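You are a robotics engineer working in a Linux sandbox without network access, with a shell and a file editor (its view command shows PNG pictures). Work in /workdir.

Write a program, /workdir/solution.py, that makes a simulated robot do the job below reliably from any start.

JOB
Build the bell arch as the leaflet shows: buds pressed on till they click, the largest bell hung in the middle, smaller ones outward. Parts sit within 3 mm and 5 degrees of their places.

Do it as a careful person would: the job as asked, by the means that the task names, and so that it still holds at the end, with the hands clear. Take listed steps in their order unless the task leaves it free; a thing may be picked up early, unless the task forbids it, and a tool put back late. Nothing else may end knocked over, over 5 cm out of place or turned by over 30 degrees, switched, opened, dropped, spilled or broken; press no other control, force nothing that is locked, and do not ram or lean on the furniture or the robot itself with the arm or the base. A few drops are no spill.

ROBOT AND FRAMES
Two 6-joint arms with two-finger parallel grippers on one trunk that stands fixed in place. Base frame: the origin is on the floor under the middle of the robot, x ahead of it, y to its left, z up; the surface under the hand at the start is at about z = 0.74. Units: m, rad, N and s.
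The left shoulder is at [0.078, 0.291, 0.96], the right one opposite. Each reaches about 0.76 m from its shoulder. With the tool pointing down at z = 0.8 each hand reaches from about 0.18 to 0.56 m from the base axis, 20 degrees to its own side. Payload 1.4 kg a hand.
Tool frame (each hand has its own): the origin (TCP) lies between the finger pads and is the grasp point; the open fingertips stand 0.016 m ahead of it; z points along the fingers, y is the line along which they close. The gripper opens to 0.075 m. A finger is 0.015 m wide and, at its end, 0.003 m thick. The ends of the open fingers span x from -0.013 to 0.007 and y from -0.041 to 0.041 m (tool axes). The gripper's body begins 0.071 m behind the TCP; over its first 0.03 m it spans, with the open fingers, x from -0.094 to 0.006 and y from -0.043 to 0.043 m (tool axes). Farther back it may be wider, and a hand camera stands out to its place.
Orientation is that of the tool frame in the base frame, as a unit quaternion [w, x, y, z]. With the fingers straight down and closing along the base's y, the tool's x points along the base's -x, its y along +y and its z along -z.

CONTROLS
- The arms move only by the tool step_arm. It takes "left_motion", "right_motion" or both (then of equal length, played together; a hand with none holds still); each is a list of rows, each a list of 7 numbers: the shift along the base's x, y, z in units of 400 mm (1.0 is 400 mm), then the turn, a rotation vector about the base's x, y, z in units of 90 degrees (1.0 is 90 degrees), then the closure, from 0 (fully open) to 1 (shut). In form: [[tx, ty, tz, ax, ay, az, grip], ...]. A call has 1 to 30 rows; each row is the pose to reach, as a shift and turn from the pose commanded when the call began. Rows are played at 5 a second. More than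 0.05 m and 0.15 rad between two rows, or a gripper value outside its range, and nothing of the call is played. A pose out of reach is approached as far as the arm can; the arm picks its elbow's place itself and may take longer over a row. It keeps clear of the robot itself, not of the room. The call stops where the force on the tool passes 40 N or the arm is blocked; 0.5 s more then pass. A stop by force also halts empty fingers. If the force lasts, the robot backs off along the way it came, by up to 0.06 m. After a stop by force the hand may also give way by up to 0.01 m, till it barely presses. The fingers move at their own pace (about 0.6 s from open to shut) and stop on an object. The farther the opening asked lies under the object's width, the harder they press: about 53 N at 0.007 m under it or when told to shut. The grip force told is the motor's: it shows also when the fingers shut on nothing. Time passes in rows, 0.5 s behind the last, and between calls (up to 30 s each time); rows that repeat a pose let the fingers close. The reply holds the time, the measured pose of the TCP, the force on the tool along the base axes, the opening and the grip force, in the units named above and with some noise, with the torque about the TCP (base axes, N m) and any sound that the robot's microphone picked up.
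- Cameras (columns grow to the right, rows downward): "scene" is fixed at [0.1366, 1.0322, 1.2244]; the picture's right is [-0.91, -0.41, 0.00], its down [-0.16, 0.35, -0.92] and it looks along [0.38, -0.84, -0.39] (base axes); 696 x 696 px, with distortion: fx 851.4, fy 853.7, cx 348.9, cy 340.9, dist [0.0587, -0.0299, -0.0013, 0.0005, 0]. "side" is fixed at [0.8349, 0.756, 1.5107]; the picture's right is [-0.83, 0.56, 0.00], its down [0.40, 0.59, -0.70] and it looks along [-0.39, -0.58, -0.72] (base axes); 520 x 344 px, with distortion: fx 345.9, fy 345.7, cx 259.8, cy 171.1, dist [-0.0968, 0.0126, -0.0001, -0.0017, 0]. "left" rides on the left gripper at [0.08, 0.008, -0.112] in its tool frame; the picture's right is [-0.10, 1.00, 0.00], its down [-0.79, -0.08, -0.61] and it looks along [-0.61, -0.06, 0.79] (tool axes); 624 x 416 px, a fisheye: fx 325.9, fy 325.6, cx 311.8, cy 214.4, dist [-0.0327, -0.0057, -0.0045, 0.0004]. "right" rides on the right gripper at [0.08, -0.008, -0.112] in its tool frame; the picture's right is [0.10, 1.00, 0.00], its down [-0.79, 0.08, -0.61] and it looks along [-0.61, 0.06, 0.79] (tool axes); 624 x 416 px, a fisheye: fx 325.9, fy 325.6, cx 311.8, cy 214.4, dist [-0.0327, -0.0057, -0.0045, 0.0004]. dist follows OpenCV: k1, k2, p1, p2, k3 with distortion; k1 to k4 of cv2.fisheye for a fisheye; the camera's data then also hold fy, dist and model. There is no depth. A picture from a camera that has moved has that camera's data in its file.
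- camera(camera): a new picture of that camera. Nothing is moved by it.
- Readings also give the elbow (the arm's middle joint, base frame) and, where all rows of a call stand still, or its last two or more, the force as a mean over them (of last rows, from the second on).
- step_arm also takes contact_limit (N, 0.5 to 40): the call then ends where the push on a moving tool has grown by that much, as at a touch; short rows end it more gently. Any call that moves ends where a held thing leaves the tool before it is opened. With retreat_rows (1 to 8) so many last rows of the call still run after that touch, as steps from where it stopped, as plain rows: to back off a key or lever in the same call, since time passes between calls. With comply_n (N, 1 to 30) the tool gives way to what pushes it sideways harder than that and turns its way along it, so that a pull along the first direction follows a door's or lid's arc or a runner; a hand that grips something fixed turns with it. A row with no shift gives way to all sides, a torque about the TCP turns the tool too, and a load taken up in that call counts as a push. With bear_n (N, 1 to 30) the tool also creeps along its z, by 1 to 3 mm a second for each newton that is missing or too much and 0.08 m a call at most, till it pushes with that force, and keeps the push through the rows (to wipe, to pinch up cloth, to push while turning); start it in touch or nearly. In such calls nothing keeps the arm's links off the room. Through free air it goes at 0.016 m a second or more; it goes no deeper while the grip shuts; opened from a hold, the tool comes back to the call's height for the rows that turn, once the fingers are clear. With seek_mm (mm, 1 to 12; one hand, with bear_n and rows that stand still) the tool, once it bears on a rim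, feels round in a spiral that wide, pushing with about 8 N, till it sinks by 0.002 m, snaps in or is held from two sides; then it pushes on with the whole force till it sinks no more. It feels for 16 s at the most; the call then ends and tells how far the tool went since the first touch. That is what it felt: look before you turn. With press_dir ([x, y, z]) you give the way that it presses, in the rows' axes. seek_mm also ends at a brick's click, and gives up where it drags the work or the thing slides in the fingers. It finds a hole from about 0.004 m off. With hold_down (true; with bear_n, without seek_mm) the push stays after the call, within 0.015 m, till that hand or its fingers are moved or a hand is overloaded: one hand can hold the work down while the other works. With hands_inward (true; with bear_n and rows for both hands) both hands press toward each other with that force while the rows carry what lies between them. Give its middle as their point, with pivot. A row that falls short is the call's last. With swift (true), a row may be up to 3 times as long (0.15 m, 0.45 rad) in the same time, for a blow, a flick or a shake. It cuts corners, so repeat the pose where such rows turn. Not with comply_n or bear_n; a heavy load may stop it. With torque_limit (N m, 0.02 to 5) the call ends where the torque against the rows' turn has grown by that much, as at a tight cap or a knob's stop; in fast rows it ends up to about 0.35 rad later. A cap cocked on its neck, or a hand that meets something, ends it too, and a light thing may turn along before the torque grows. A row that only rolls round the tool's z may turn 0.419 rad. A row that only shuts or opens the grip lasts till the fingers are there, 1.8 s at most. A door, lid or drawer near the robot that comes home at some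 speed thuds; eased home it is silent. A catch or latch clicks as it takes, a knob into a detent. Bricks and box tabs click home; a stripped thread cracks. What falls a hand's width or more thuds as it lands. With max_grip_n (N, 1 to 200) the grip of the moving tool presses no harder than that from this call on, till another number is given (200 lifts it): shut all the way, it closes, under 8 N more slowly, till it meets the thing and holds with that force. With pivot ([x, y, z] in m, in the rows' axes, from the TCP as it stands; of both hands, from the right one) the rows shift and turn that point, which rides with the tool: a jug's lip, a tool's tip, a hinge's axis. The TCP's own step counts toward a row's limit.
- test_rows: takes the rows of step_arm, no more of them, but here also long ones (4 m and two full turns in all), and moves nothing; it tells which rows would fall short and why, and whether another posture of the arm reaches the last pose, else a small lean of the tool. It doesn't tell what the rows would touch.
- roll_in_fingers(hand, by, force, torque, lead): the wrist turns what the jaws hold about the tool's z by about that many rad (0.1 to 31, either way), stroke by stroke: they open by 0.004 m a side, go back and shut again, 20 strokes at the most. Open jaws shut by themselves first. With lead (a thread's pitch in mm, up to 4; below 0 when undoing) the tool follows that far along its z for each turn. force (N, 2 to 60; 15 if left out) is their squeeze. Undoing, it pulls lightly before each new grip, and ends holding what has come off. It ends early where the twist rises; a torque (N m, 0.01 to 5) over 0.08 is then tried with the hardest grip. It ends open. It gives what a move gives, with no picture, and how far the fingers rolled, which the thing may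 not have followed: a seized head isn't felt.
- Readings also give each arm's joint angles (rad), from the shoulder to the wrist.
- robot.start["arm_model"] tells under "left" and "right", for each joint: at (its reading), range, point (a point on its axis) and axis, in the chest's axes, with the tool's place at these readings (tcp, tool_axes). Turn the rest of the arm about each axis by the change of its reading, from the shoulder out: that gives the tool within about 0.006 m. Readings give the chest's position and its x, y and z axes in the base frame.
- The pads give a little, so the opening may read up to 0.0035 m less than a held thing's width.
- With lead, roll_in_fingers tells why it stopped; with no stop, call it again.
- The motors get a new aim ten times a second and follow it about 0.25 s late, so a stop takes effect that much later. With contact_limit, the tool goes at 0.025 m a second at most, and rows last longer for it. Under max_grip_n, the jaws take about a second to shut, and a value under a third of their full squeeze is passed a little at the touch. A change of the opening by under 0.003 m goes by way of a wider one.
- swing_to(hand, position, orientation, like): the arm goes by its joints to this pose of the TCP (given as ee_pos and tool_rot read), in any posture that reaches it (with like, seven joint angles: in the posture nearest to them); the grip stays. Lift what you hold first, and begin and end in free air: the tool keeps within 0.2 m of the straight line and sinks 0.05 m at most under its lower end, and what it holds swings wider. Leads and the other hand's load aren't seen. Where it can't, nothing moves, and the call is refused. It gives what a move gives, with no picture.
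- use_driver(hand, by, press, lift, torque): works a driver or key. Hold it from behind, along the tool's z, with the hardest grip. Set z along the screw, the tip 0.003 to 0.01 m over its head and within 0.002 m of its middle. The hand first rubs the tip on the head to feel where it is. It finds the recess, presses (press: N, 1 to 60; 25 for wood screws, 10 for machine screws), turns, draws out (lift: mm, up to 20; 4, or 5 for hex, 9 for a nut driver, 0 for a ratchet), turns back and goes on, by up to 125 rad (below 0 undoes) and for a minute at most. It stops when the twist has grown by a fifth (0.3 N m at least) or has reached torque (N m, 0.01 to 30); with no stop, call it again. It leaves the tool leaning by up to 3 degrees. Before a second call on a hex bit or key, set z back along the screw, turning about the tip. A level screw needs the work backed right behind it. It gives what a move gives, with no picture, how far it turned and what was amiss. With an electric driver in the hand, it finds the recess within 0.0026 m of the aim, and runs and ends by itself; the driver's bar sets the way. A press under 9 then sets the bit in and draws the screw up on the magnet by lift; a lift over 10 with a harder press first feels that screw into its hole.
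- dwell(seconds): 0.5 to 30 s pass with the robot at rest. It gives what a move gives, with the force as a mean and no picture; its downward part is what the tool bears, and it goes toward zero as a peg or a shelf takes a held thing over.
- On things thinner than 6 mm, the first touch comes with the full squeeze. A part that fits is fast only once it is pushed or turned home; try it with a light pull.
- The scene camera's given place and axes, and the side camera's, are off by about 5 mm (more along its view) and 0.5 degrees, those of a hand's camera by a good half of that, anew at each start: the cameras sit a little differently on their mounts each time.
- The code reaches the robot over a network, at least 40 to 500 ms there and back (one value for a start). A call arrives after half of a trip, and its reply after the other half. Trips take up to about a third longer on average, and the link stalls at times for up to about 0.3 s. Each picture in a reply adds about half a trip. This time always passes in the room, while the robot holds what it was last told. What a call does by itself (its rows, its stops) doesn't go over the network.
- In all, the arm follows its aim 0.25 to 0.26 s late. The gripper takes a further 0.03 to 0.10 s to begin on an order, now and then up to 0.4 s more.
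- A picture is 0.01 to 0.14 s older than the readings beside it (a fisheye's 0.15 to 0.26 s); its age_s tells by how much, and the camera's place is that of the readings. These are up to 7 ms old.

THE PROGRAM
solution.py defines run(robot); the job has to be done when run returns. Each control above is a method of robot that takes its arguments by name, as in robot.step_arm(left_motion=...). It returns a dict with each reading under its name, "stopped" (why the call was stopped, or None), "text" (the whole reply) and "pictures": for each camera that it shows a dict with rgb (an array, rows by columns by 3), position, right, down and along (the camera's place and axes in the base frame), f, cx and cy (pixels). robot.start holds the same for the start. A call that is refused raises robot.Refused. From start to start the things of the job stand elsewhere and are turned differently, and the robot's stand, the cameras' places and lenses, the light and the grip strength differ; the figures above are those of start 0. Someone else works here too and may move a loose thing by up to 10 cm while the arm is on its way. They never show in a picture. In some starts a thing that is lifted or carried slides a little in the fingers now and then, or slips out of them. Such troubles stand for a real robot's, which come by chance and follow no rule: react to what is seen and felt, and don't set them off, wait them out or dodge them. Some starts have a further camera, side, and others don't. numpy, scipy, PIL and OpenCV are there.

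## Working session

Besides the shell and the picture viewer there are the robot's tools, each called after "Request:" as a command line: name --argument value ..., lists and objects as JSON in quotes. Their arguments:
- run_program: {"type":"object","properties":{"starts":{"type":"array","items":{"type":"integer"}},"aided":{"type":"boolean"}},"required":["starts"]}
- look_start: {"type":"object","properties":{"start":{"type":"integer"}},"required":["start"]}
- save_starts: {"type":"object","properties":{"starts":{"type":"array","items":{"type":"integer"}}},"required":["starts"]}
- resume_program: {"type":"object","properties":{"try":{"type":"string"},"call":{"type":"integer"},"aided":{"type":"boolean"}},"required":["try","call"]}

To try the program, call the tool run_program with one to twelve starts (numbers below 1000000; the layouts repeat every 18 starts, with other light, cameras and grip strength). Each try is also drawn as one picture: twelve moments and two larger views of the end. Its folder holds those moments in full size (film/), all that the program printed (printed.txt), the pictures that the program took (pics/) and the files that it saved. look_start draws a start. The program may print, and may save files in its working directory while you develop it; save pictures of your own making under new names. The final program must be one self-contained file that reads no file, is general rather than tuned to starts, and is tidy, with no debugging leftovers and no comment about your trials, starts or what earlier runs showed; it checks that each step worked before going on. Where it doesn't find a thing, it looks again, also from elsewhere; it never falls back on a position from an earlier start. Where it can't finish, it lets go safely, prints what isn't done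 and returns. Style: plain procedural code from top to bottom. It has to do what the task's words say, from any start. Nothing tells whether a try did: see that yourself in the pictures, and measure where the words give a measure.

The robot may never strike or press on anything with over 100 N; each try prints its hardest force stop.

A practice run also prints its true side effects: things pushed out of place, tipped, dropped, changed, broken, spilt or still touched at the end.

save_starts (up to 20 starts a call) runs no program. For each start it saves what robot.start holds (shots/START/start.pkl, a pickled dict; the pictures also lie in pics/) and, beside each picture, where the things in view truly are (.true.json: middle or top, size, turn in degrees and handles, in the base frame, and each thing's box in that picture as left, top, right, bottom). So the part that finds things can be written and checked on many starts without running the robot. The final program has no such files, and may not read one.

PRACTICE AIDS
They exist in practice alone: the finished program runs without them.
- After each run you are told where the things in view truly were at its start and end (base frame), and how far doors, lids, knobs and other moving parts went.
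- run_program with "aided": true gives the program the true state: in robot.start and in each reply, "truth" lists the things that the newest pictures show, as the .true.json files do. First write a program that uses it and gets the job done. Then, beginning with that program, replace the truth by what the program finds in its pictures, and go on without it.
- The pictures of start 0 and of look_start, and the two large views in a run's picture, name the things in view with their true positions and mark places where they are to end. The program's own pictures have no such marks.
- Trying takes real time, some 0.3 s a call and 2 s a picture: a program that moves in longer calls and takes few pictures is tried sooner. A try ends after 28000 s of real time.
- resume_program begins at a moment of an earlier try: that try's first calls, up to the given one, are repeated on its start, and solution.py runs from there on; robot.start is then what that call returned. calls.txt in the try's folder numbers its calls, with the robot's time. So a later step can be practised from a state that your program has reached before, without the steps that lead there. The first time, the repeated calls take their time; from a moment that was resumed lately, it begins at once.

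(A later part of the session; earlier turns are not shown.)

View /workdir/tmp/a.png

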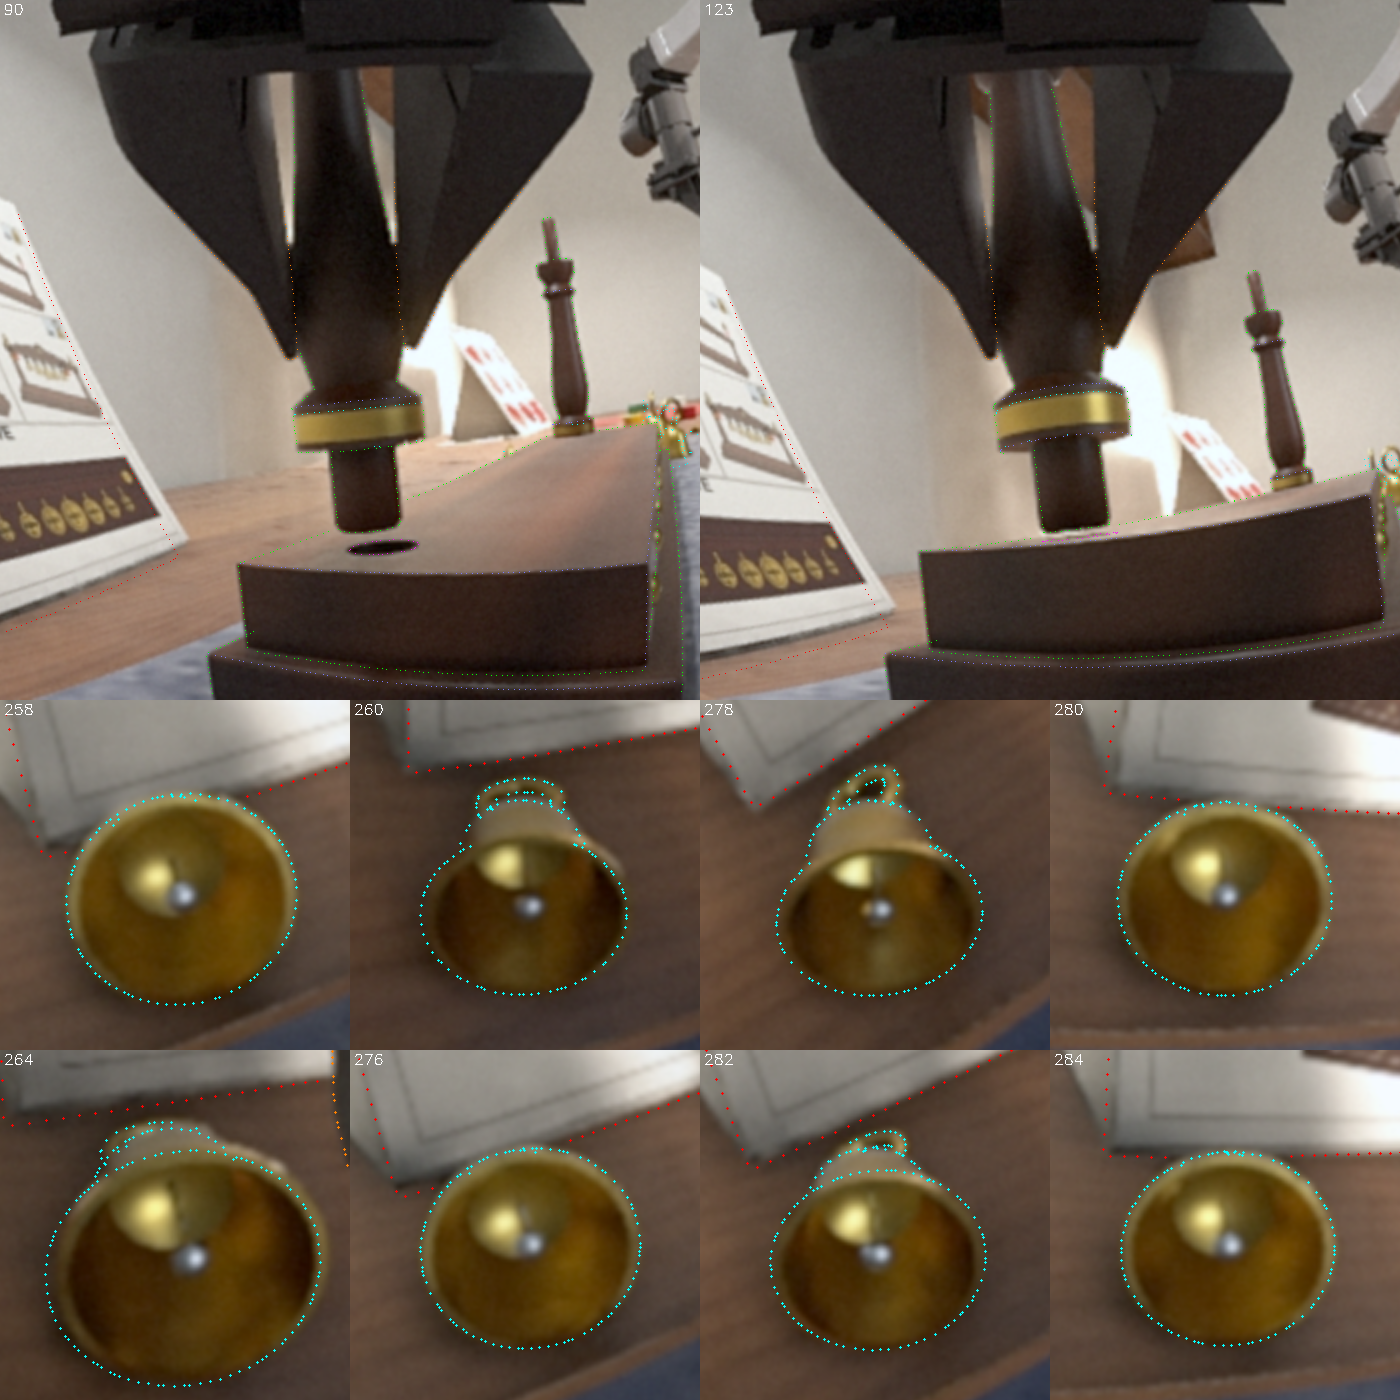

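```bash
cd /workdir && wc -l src/*.py && cat build.sh && cat src/10_geometry.py src/15_sizes.py src/20_shapes.py
```

```text
[ctx5 13:20] skills/main rewritten (confirm, is_down, find_arch, set_upright/nudge_crest). run 009 = first run of these, aided
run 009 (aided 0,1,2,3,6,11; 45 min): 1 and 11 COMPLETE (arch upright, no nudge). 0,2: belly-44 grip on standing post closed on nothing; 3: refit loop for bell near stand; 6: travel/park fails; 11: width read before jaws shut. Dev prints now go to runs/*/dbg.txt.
   152 src/10_geometry.py
    23 src/15_sizes.py
   179 src/20_shapes.py
   127 src/30_paths.py
   214 src/40_fit.py
   171 src/50_arm.py
   100 src/60_look.py
   264 src/65_find.py
   249 src/70_plan.py
    90 src/75_search.py
   387 src/80_skills.py
    63 src/90_main.py
  2019 total
#!/bin/bash
cd /workdir; cat src/*.py $@ > solution.py; python -c "import ast;ast.parse(open('solution.py').read())" && wc -l solution.py
from itertools import combinations
from types import SimpleNamespace

import cv2
import numpy as np
from scipy.spatial.transform import Rotation

HANDS = ("left", "right")
SIDE = {"left": 1.0, "right": -1.0}
UP = np.array([0.0, 0.0, 1.0])
MM = 0.001
DEG = np.pi / 180


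# ---------------------------------------------------------------- frames

def turn(axis, angle):
    """Rotation matrices about the x, y or z axis (0, 1, 2) for an array of angles."""
    angle = np.asarray(angle, float)
    i, j = (axis + 1) % 3, (axis + 2) % 3
    R = np.zeros(angle.shape + (3, 3))
    R[..., axis, axis] = 1
    R[..., i, i] = R[..., j, j] = np.cos(angle)
    R[..., j, i] = np.sin(angle)
    R[..., i, j] = -np.sin(angle)
    return R


def frame(R=np.eye(3), p=(0.0, 0.0, 0.0)):
    R, p = np.asarray(R, float), np.asarray(p, float)
    T = np.zeros(np.broadcast_shapes(R.shape[:-2], p.shape[:-1]) + (4, 4))
    T[..., :3, :3], T[..., :3, 3], T[..., 3, 3] = R, p, 1
    return T


def inverse(T):
    return np.linalg.inv(T)


def apply(T, points):
    return np.asarray(points, float) @ T[:3, :3].T + T[:3, 3]


def shifted(T, by):
    T = T.copy()
    T[..., :3, 3] += by
    return T


def unit(v):
    v = np.asarray(v, float)
    return v / (np.linalg.norm(v, axis=-1, keepdims=True) + 1e-12)


def rotation(vector):
    return Rotation.from_rotvec(vector).as_matrix()


def rotvec(R):
    return Rotation.from_matrix(R).as_rotvec()


def wrap(angle, period=2 * np.pi):
    return (angle + period / 2) % period - period / 2


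def yaw_of(T):
    return np.arctan2(T[1, 0], T[0, 0])


def flat_frame(x, y, z, yaw):
    return frame(turn(2, yaw), (x, y, z))


def blend(A, B, share):
    """Poses between A and B, for an array of shares."""
    share = np.asarray(share, float)[:, None]
    R = rotation(share * rotvec(B[:3, :3] @ A[:3, :3].T)) @ A[:3, :3]
    return frame(R, A[:3, 3] + share * (B[:3, 3] - A[:3, 3]))


# ---------------------------------------------------------------- kinematics

TOOL_DOWN = np.diag([-1.0, 1.0, -1.0])
WRIST_TO_TCP = np.array([0.044, 0.0, 0.1663])
JOINT_LOW = np.array([-2.2, -1.53, 0.3, -1.53, -1.53, -2.05])
JOINT_HIGH = np.array([2.2, 2.05, 3.0, 1.53, 1.53, 2.05])


def arm_base(hand):
    return frame(p=(0.06, 0.3 * SIDE[hand], 0.96))


def links(base, q):
    """Shoulder, elbow, fourth joint and wrist, the axes of the fourth link, and the tool's pose."""
    q = np.asarray(q, float)
    A = base[:3, :3] @ turn(2, q[..., 0])
    shoulder = base[:3, 3] + A @ [0.02, 0, 0]
    elbow = shoulder + A @ turn(1, q[..., 1]) @ [0, 0, 0.264]
    fourth = elbow + A @ turn(1, q[..., 1] + q[..., 2] - np.pi / 2) @ [0.245, 0, 0.06]
    B = A @ turn(1, q[..., 1] + q[..., 2] + q[..., 3] - np.pi)
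    wrist = fourth + B @ [0, 0, -0.074]
    R = B @ turn(0, q[..., 4]) @ turn(2, q[..., 5]) @ TOOL_DOWN
    return shoulder, elbow, fourth, wrist, B, frame(R, wrist + R @ WRIST_TO_TCP)


def tool_pose(base, q):
    return links(base, q)[-1]


def solve_joints(base, T):
    """Joint angles for an array of tool poses; NaN where the arm is too short."""
    T = inverse(base) @ T
    R = T[..., :3, :3]
    w = T[..., :3, 3] - R @ WRIST_TO_TCP
    heading = np.arctan2(w[..., 1], w[..., 0])
    M = turn(2, -heading) @ R @ TOOL_DOWN
    pitch = np.arctan2(M[..., 0, 2], M[..., 2, 2])
    out = np.hypot(w[..., 0], w[..., 1]) - 0.02 + 0.074 * np.sin(pitch)
    up = w[..., 2] + 0.074 * np.cos(pitch)
    upper, fore = 0.264, np.hypot(0.245, 0.06)
    cosine = (out ** 2 + up ** 2 - upper ** 2 - fore ** 2) / (2 * upper * fore)
    bend = np.arccos(np.where(np.abs(cosine) <= 1, cosine, np.nan))
    lean = np.arctan2(out, up) - np.arctan2(fore * np.sin(bend), upper + fore * np.cos(bend))
    elbow = bend + np.arctan2(0.06, 0.245)
    return np.stack([heading, lean, elbow, pitch + np.pi - lean - elbow,
                     np.arcsin(np.clip(-M[..., 1, 2], -1, 1)), np.arctan2(M[..., 1, 0], M[..., 1, 1])], -1)


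def joint_room(arm, q):
    """How far the tightest joint is from its end; negative where the pose is out of reach."""
    low, high = JOINT_LOW + np.maximum(arm.offsets, 0), JOINT_HIGH + np.minimum(arm.offsets, 0)
    return np.nan_to_num(np.minimum(q - low, high - q).min(-1), nan=-1.0)


def tool_axes(yaw, tilt, roll=0.0):
    """Tool axes: heading yaw, fingers tilted forward from straight down, then rolled about themselves."""
    return turn(2, yaw) @ turn(1, -np.asarray(tilt, float)) @ turn(2, roll) @ TOOL_DOWN


def gravity_torques(q):
    """Rough torques of the arm's own weight about its joints."""
    shoulder, elbow, fourth, wrist, B, T = links(frame(), q)
    side = turn(2, q[0])[:, 1]
    joints = [(shoulder, side), (elbow, side), (fourth, side), (wrist, B[:, 0])]
    masses = [(1.2, (shoulder + elbow) / 2), (1.0, (elbow + fourth) / 2), (0.45, (fourth + wrist) / 2),
              (1.1, wrist + 0.06 * T[:3, 2])]
    torques = np.zeros(6)
    for j, (point, axis) in enumerate(joints):
        moment = sum(mass * (centre - point) for mass, centre in masses[j:])
        torques[j + 1] = 9.81 * (moment[0] * axis[1] - moment[1] * axis[0])
    return torques


# ---------------------------------------------------------------- sizes of the kit (in mm)

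BELLS = {"large": (21.5, 61), "medium": (18, 55.2), "small": (15, 50), "tiny": (12, 44.9)}
BELL_SKIRT = [(1, 0), (0.912, 0.1), (0.802, 0.28), (0.72, 0.5), (0.649, 0.72), (0.508, 0.85), (0.305, 0.95)]
BELL_HEAD, BELL_NECK, RING_RADIUS, RING_WIRE = 23.6, 3.7, 9.5, 1.77
BUD_PROFILE = [(0, 0), (10.7, 0), (10.7, 12.5), (6.6, 15.2), (10.2, 21.1), (8.9, 28), (2.9, 35.4), (1, 41), (0, 41)]
POST_PROFILE = [(0, 0), (7.1, 0), (7.1, 19), (14.5, 19), (15, 29.2), (9.4, 32.7), (12.9, 45.3), (13, 56), (9.9, 86), (8.7, 117.2),
                (12.9, 122.5), (8.5, 128), (13.4, 136.2), (14, 144.7), (4.7, 144.7), (4.7, 176.4), (3.7, 178.8), (0, 178.8)]
POST_BAND = (19.3, 27.6)
PLINTH_STEP, PLINTH_TOP, SOCKET_X, SOCKET_RADIUS, SPAN = 13.2, (85.8, 377.0), 18.0, 8.0, 165.2
BAR, BORE_RADIUS, CREST_X = (21.8, 21.7), 5.2, (2.7, 10.0)
CREST = [(0, 63.3), (10, 58.2), (20.4, 53.4), (29.5, 47.7), (40.1, 40.4), (54.5, 43.2), (63.6, 42.1), (79.8, 39.7), (89.2, 34.1),
         (95.9, 30.6), (110.5, 34.4), (128.3, 30), (133.6, 25)]
HOOK, HOOK_PITCH, HOOK_WIRE = [(-11, 13.5), (-29.5, 13.5), (-38.5, 7.8), (-48.1, 14.9)], 43.0, 1.75
SHOULDER, HUNG_RING, ENTRY = 145.1, 2.8, {"post": 19.0, "lintel": 33.7, "bud": 12.0}
STEADY_TILT = {"bud": 18, "large": 30, "medium": 28, "small": 26, "tiny": 24}
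LEAFLET, RIB = (420.0, 134.0, 265.0, 193.0), (-65.5, 100.0, 30.0, 10.0, 9.0)
TABLE_TOP, FELT_TOP, STAND = 0.74, 0.758, (324.0, 960.0, 805.0, 865.0)
FELT_HALF, CUP = (154.5, 424.7), (100.3, 260.2, 40.0, 12.6, 8.1)
FINGER_OUTER = [(6.4, 0, 16), (6.4, 2.63, 16), (6.4, 7.55, -10.9), (6.4, 18.8, -38), (6.4, 25, -50), (6.4, 25, -66)]
FINGER_INNER = [(6.4, 0, 16), (-4.5, 0, 16), (-14, 0, 6), (-28.9, 0.87, -10), (-44, 1.8, -28), (-92, 2, -48), (-92, 2, -66)]


# ---------------------------------------------------------------- shapes of the parts (in mm)
# A shape lists the edges that a camera can see of it and a grid of the space that it fills.
# Long things have y along their length and x away from the viewer; turned things have z as their axis.

WOOD, BRASS, FELT, DARK, GREY, CREASE, PAPER = range(7)
X_AXIS, Y_AXIS = np.eye(3)[:2]


def along(points, step=1.0):
    """Points spaced along a polyline, with its direction at each."""
    points = np.asarray(points, float)
    spots, ways = [], []
    for a, b in zip(points[:-1], points[1:]):
        count = max(int(round(np.linalg.norm(b - a) / step)), 1)
        spots.append(a + (np.arange(count)[:, None] + 0.5) / count * (b - a))
        ways.append(np.tile(unit(b - a), (count, 1)))
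    return np.vstack(spots), np.vstack(ways)


def edge(spots, ways, face_a, face_b, stuff, inner=CREASE, outward=None):
    """An edge between two faces. stuff lies inside it where it is an outline, inner where both faces show."""
    outward = np.add(face_a, face_b) if outward is None else outward
    columns = [np.broadcast_to(c, (len(spots), np.shape(c)[-1])) for c in (spots, ways, face_a, face_b, outward, [stuff, inner])]
    return {"edges": np.hstack(columns)}


def circle(radius, count):
    angle = np.arange(count) * 2 * np.pi / count
    out = np.c_[np.cos(angle), np.sin(angle), np.zeros(count)]
    return radius * out, out, np.cross(UP, out)


def lathe(profile, stuff):
    """A turned body from its (radius, height) corners."""
    profile = np.array(profile, float)
    spots, ways = along(profile, 0.8)
    normals = unit(np.diff(profile, axis=0)[:, ::-1] * [1, -1])
    pieces = [{"cones": np.c_[spots, ways[:, 1], -ways[:, 0], np.full(len(spots), stuff)],
               "fills": [lambda p, grow: (np.hypot(p[..., 0], p[..., 1]) < np.interp(p[..., 2], *profile[1:-1, ::-1].T) + grow)
                         & (np.abs(p[..., 2] - profile[[0, -1], 1].mean()) < np.ptp(profile[:, 1]) / 2 + grow)]}]
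    for (radius, height), a, b in zip(profile[1:-1], normals[:-1], normals[1:]):
        if a[0] * b[1] - a[1] * b[0] > 0:
            ring, out, way = circle(radius, int(7 * radius) + 6)
            pieces.append(edge(ring + height * UP, way, a[0] * out + a[1] * UP, b[0] * out + b[1] * UP, stuff,
                               CREASE if a @ b < 0.5 and stuff == WOOD else -1))
    return pieces


def wire(points, radius):
    spots, ways = along(points, 0.8)
    return [{"wires": np.c_[spots, ways, np.full(len(spots), radius)],
             "balls": np.c_[spots, np.full(len(spots), radius)]}]


def slab(front, back, top, bottom):
    """A wooden slab between two values of x, with a flat underside and an upper outline of (y, z) corners."""
    top = np.array(top, float)
    corners = np.vstack([[top[0, 0], bottom], top, [top[-1, 0], bottom], [top[0, 0], bottom]])
    normals = np.c_[np.zeros(len(corners) - 1), unit(np.diff(corners, axis=0)[:, ::-1] * [-1, 1])]
    pieces = [{"fills": [lambda p, grow: (np.abs(p[..., 0] - (front + back) / 2) < (back - front) / 2 + grow)
                         & (np.abs(p[..., 1] - top[[0, -1], 0].mean()) < np.ptp(top[:, 0]) / 2 + grow)
                         & (p[..., 2] > bottom - 0.6) & (p[..., 2] < np.interp(p[..., 1], *top.T) + grow)]}]
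    for k, normal in enumerate(normals):
        for x, face in ((front, -X_AXIS), (back, X_AXIS)):
            pieces.append(edge(*along([(x, *corners[k]), (x, *corners[k + 1])], 1.5), face, normal, WOOD))
        if normal @ normals[k - 1] < 0.3:
            pieces.append(edge(*along([(front, *corners[k]), (back, *corners[k])]), normal, normals[k - 1], WOOD))
    return pieces


def block(x, y, length_x, length_y, bottom, top):
    return slab(x - length_x / 2, x + length_x / 2, [(y - length_y / 2, top), (y + length_y / 2, top)], bottom)


def hole(centre, radius):
    ring, out, way = circle(radius, 48)
    return [edge(ring + centre, way, UP, UP, DARK, DARK, out)]


def build(pieces, grid=True):
    shape = {}
    for key, width, lengths in (("edges", 17, [0, 1, 2]), ("cones", 5, [0, 1]), ("wires", 7, [0, 1, 2, 6])):
        shape[key] = np.vstack([np.zeros((0, width))] + [piece[key] for piece in pieces if key in piece])
        shape[key][:, lengths] *= MM
    if grid:
        spots = np.vstack([shape["edges"][:, :3], shape["wires"][:, :3]]) / MM
        low, high = np.floor(spots.min(0)) - 4, np.ceil(spots.max(0)) + 4
        cell = float(np.ceil((np.prod(high - low) / 3e6) ** 0.5))
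        cells = np.stack(np.meshgrid(*[np.arange(a, b + 1, cell, dtype=np.float32) for a, b in zip(low, high)], indexing="ij"), -1)
        filled = np.zeros(cells.shape[:3], np.uint8)
        for level, grow in ((1, 1.5), (2, -0.9 * cell)):
            for piece in pieces:
                for fill in piece.get("fills", []):
                    filled[fill(cells, grow)] = level
                for ball in piece.get("balls", []):
                    near = tuple(slice(max(c - 4, 0), c + 5) for c in np.round((ball[:3] - low) / cell).astype(int))
                    filled[near][np.linalg.norm(cells[near] - ball[:3], axis=-1) < ball[3] + grow] = level
        shape.update(grid=filled, low=low * MM, high=high * MM, cell=cell * MM)
        core = cells[filled == 2]
        shape["core"] = core[np.random.default_rng(0).integers(len(core), size=60)] * MM if len(core) else None
        shape["area"] = (len(core) * cell ** 3) ** (2 / 3)
    spots = np.vstack([shape["edges"][:, :3], shape["wires"][:, :3]]
                      + [circle(radius, 8)[0] + height * UP for radius, height in shape["cones"][::8, :2]])
    spacing = 0.006 + 0.03 * np.ptp(spots, axis=0).max()
    shape["spots"], shape["skin"] = spots, spots[np.unique(spots // spacing, axis=0, return_index=True)[1]]
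    return shape


def bell_pieces(radius, height):
    body = height - BELL_HEAD
    skirt = [(radius * r, body * z) for r, z in BELL_SKIRT]
    ring = circle(RING_RADIUS, 36)[0][:, [2, 0, 1]] + (height - RING_RADIUS - RING_WIRE) * UP
    return (lathe([(0, 0)] + skirt + [(BELL_NECK, body), (BELL_NECK, body + 3.5), (0, body + 3.5)], BRASS)
            + wire(np.vstack([ring, ring[:1]]), RING_WIRE))


def post_pieces():
    pieces = lathe(POST_PROFILE, WOOD)
    for height, outward in ((POST_BAND[0], -UP), (POST_BAND[1], UP)):
        ring, out, way = circle(POST_PROFILE[3][0], 80)
        pieces.append(edge(ring + height * UP, way, out, out, BRASS, BRASS, outward))
    return pieces


def plinth_pieces():
    return (block(0, 0, 100, 390, 0, PLINTH_STEP) + block(0, 0, *PLINTH_TOP, PLINTH_STEP, 35)
            + [piece for side in (-1, 1) for piece in hole((SOCKET_X, side * SPAN, 35), SOCKET_RADIUS)])


def lintel_pieces():
    crest = [(-y, z) for y, z in CREST[::-1]] + CREST[1:]
    pieces = block(0, 0, BAR[0], 370, 0, BAR[1]) + slab(*CREST_X, crest, BAR[1])
    for side in (-1, 1):
        pieces += hole((0, side * SPAN, BAR[1]), BORE_RADIUS)
    for k in range(-3, 4):
        pieces += wire([(x, k * HOOK_PITCH, z) for x, z in HOOK], HOOK_WIRE)
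    return pieces


def board_pieces():
    x, y = FELT_HALF
    corners = np.array([(-x, -y, 0), (x, -y, 0), (x, y, 0), (-x, y, 0), (-x, -y, 0)])
    spots, ways = along(corners, 2.0)
    pieces = [edge(spots, ways, UP, UP, FELT, FELT, np.cross(ways, UP))]
    for side in (-1, 1):
        pieces += block(CUP[0], side * CUP[1], CUP[2], CUP[2], 0, CUP[3]) + hole((CUP[0], side * CUP[1], CUP[3]), CUP[4])
    return pieces


def leaflet_pieces():
    """The card that leans back from its front edge, which lies along y."""
    half, run, height = LEAFLET[0] / 2, LEAFLET[1], LEAFLET[2]
    spots, ways = along([(run, half, height), (0, half, 0), (0, -half, 0), (run, -half, height)], 4.0)
    face = unit((-height, 0, run))
    return [edge(spots, ways, face, face, PAPER, PAPER, np.cross(ways, face)),
            {"fills": [lambda p, grow: (p[..., 0] > p[..., 2] * run / height + 2) & (np.abs(p[..., 1]) < half + grow)]}]


def finger_pieces(side):
    """One finger, its inner face at y = 0."""
    pieces = []
    for points, outward in ((FINGER_OUTER, (0.3, 1, 0.6)), (FINGER_INNER, (0, -1, 0.3))):
        corners, outward = np.array(points) * [1, side, 1], np.array(outward) * [1, side, 1]
        pieces += [edge(*along(corners[:-2]), X_AXIS, -X_AXIS, GREY, GREY, outward), edge(*along(corners[-3:]), UP, UP, -1, -1)]
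    heights, thick = np.array(FINGER_OUTER)[:0:-1, [2, 1]].T
    depths, back = np.array(FINGER_INNER)[:0:-1, [2, 0]].T
    pieces.append({"fills": [lambda p, grow: (side * p[..., 1] > -grow) & (side * p[..., 1] < np.interp(p[..., 2], heights, thick) + grow)
                             & (p[..., 0] < 6.4 + grow) & (p[..., 0] > np.interp(p[..., 2], depths, back) - grow) & (p[..., 2] < 16 + grow)]})
    return pieces


def make_shapes():
    shapes = {kind: build(bell_pieces(*size)) for kind, size in BELLS.items()}
    shapes.update(post=build(post_pieces()), bud=build(lathe(BUD_PROFILE, BRASS)), plinth=build(plinth_pieces()),
                  lintel=build(lintel_pieces()), board=build(board_pieces()), leaflet=build(leaflet_pieces()),
                  finger_a=build(finger_pieces(1)), finger_b=build(finger_pieces(-1)), stand=build(block(0, 0, *STAND)))
    return shapes
```

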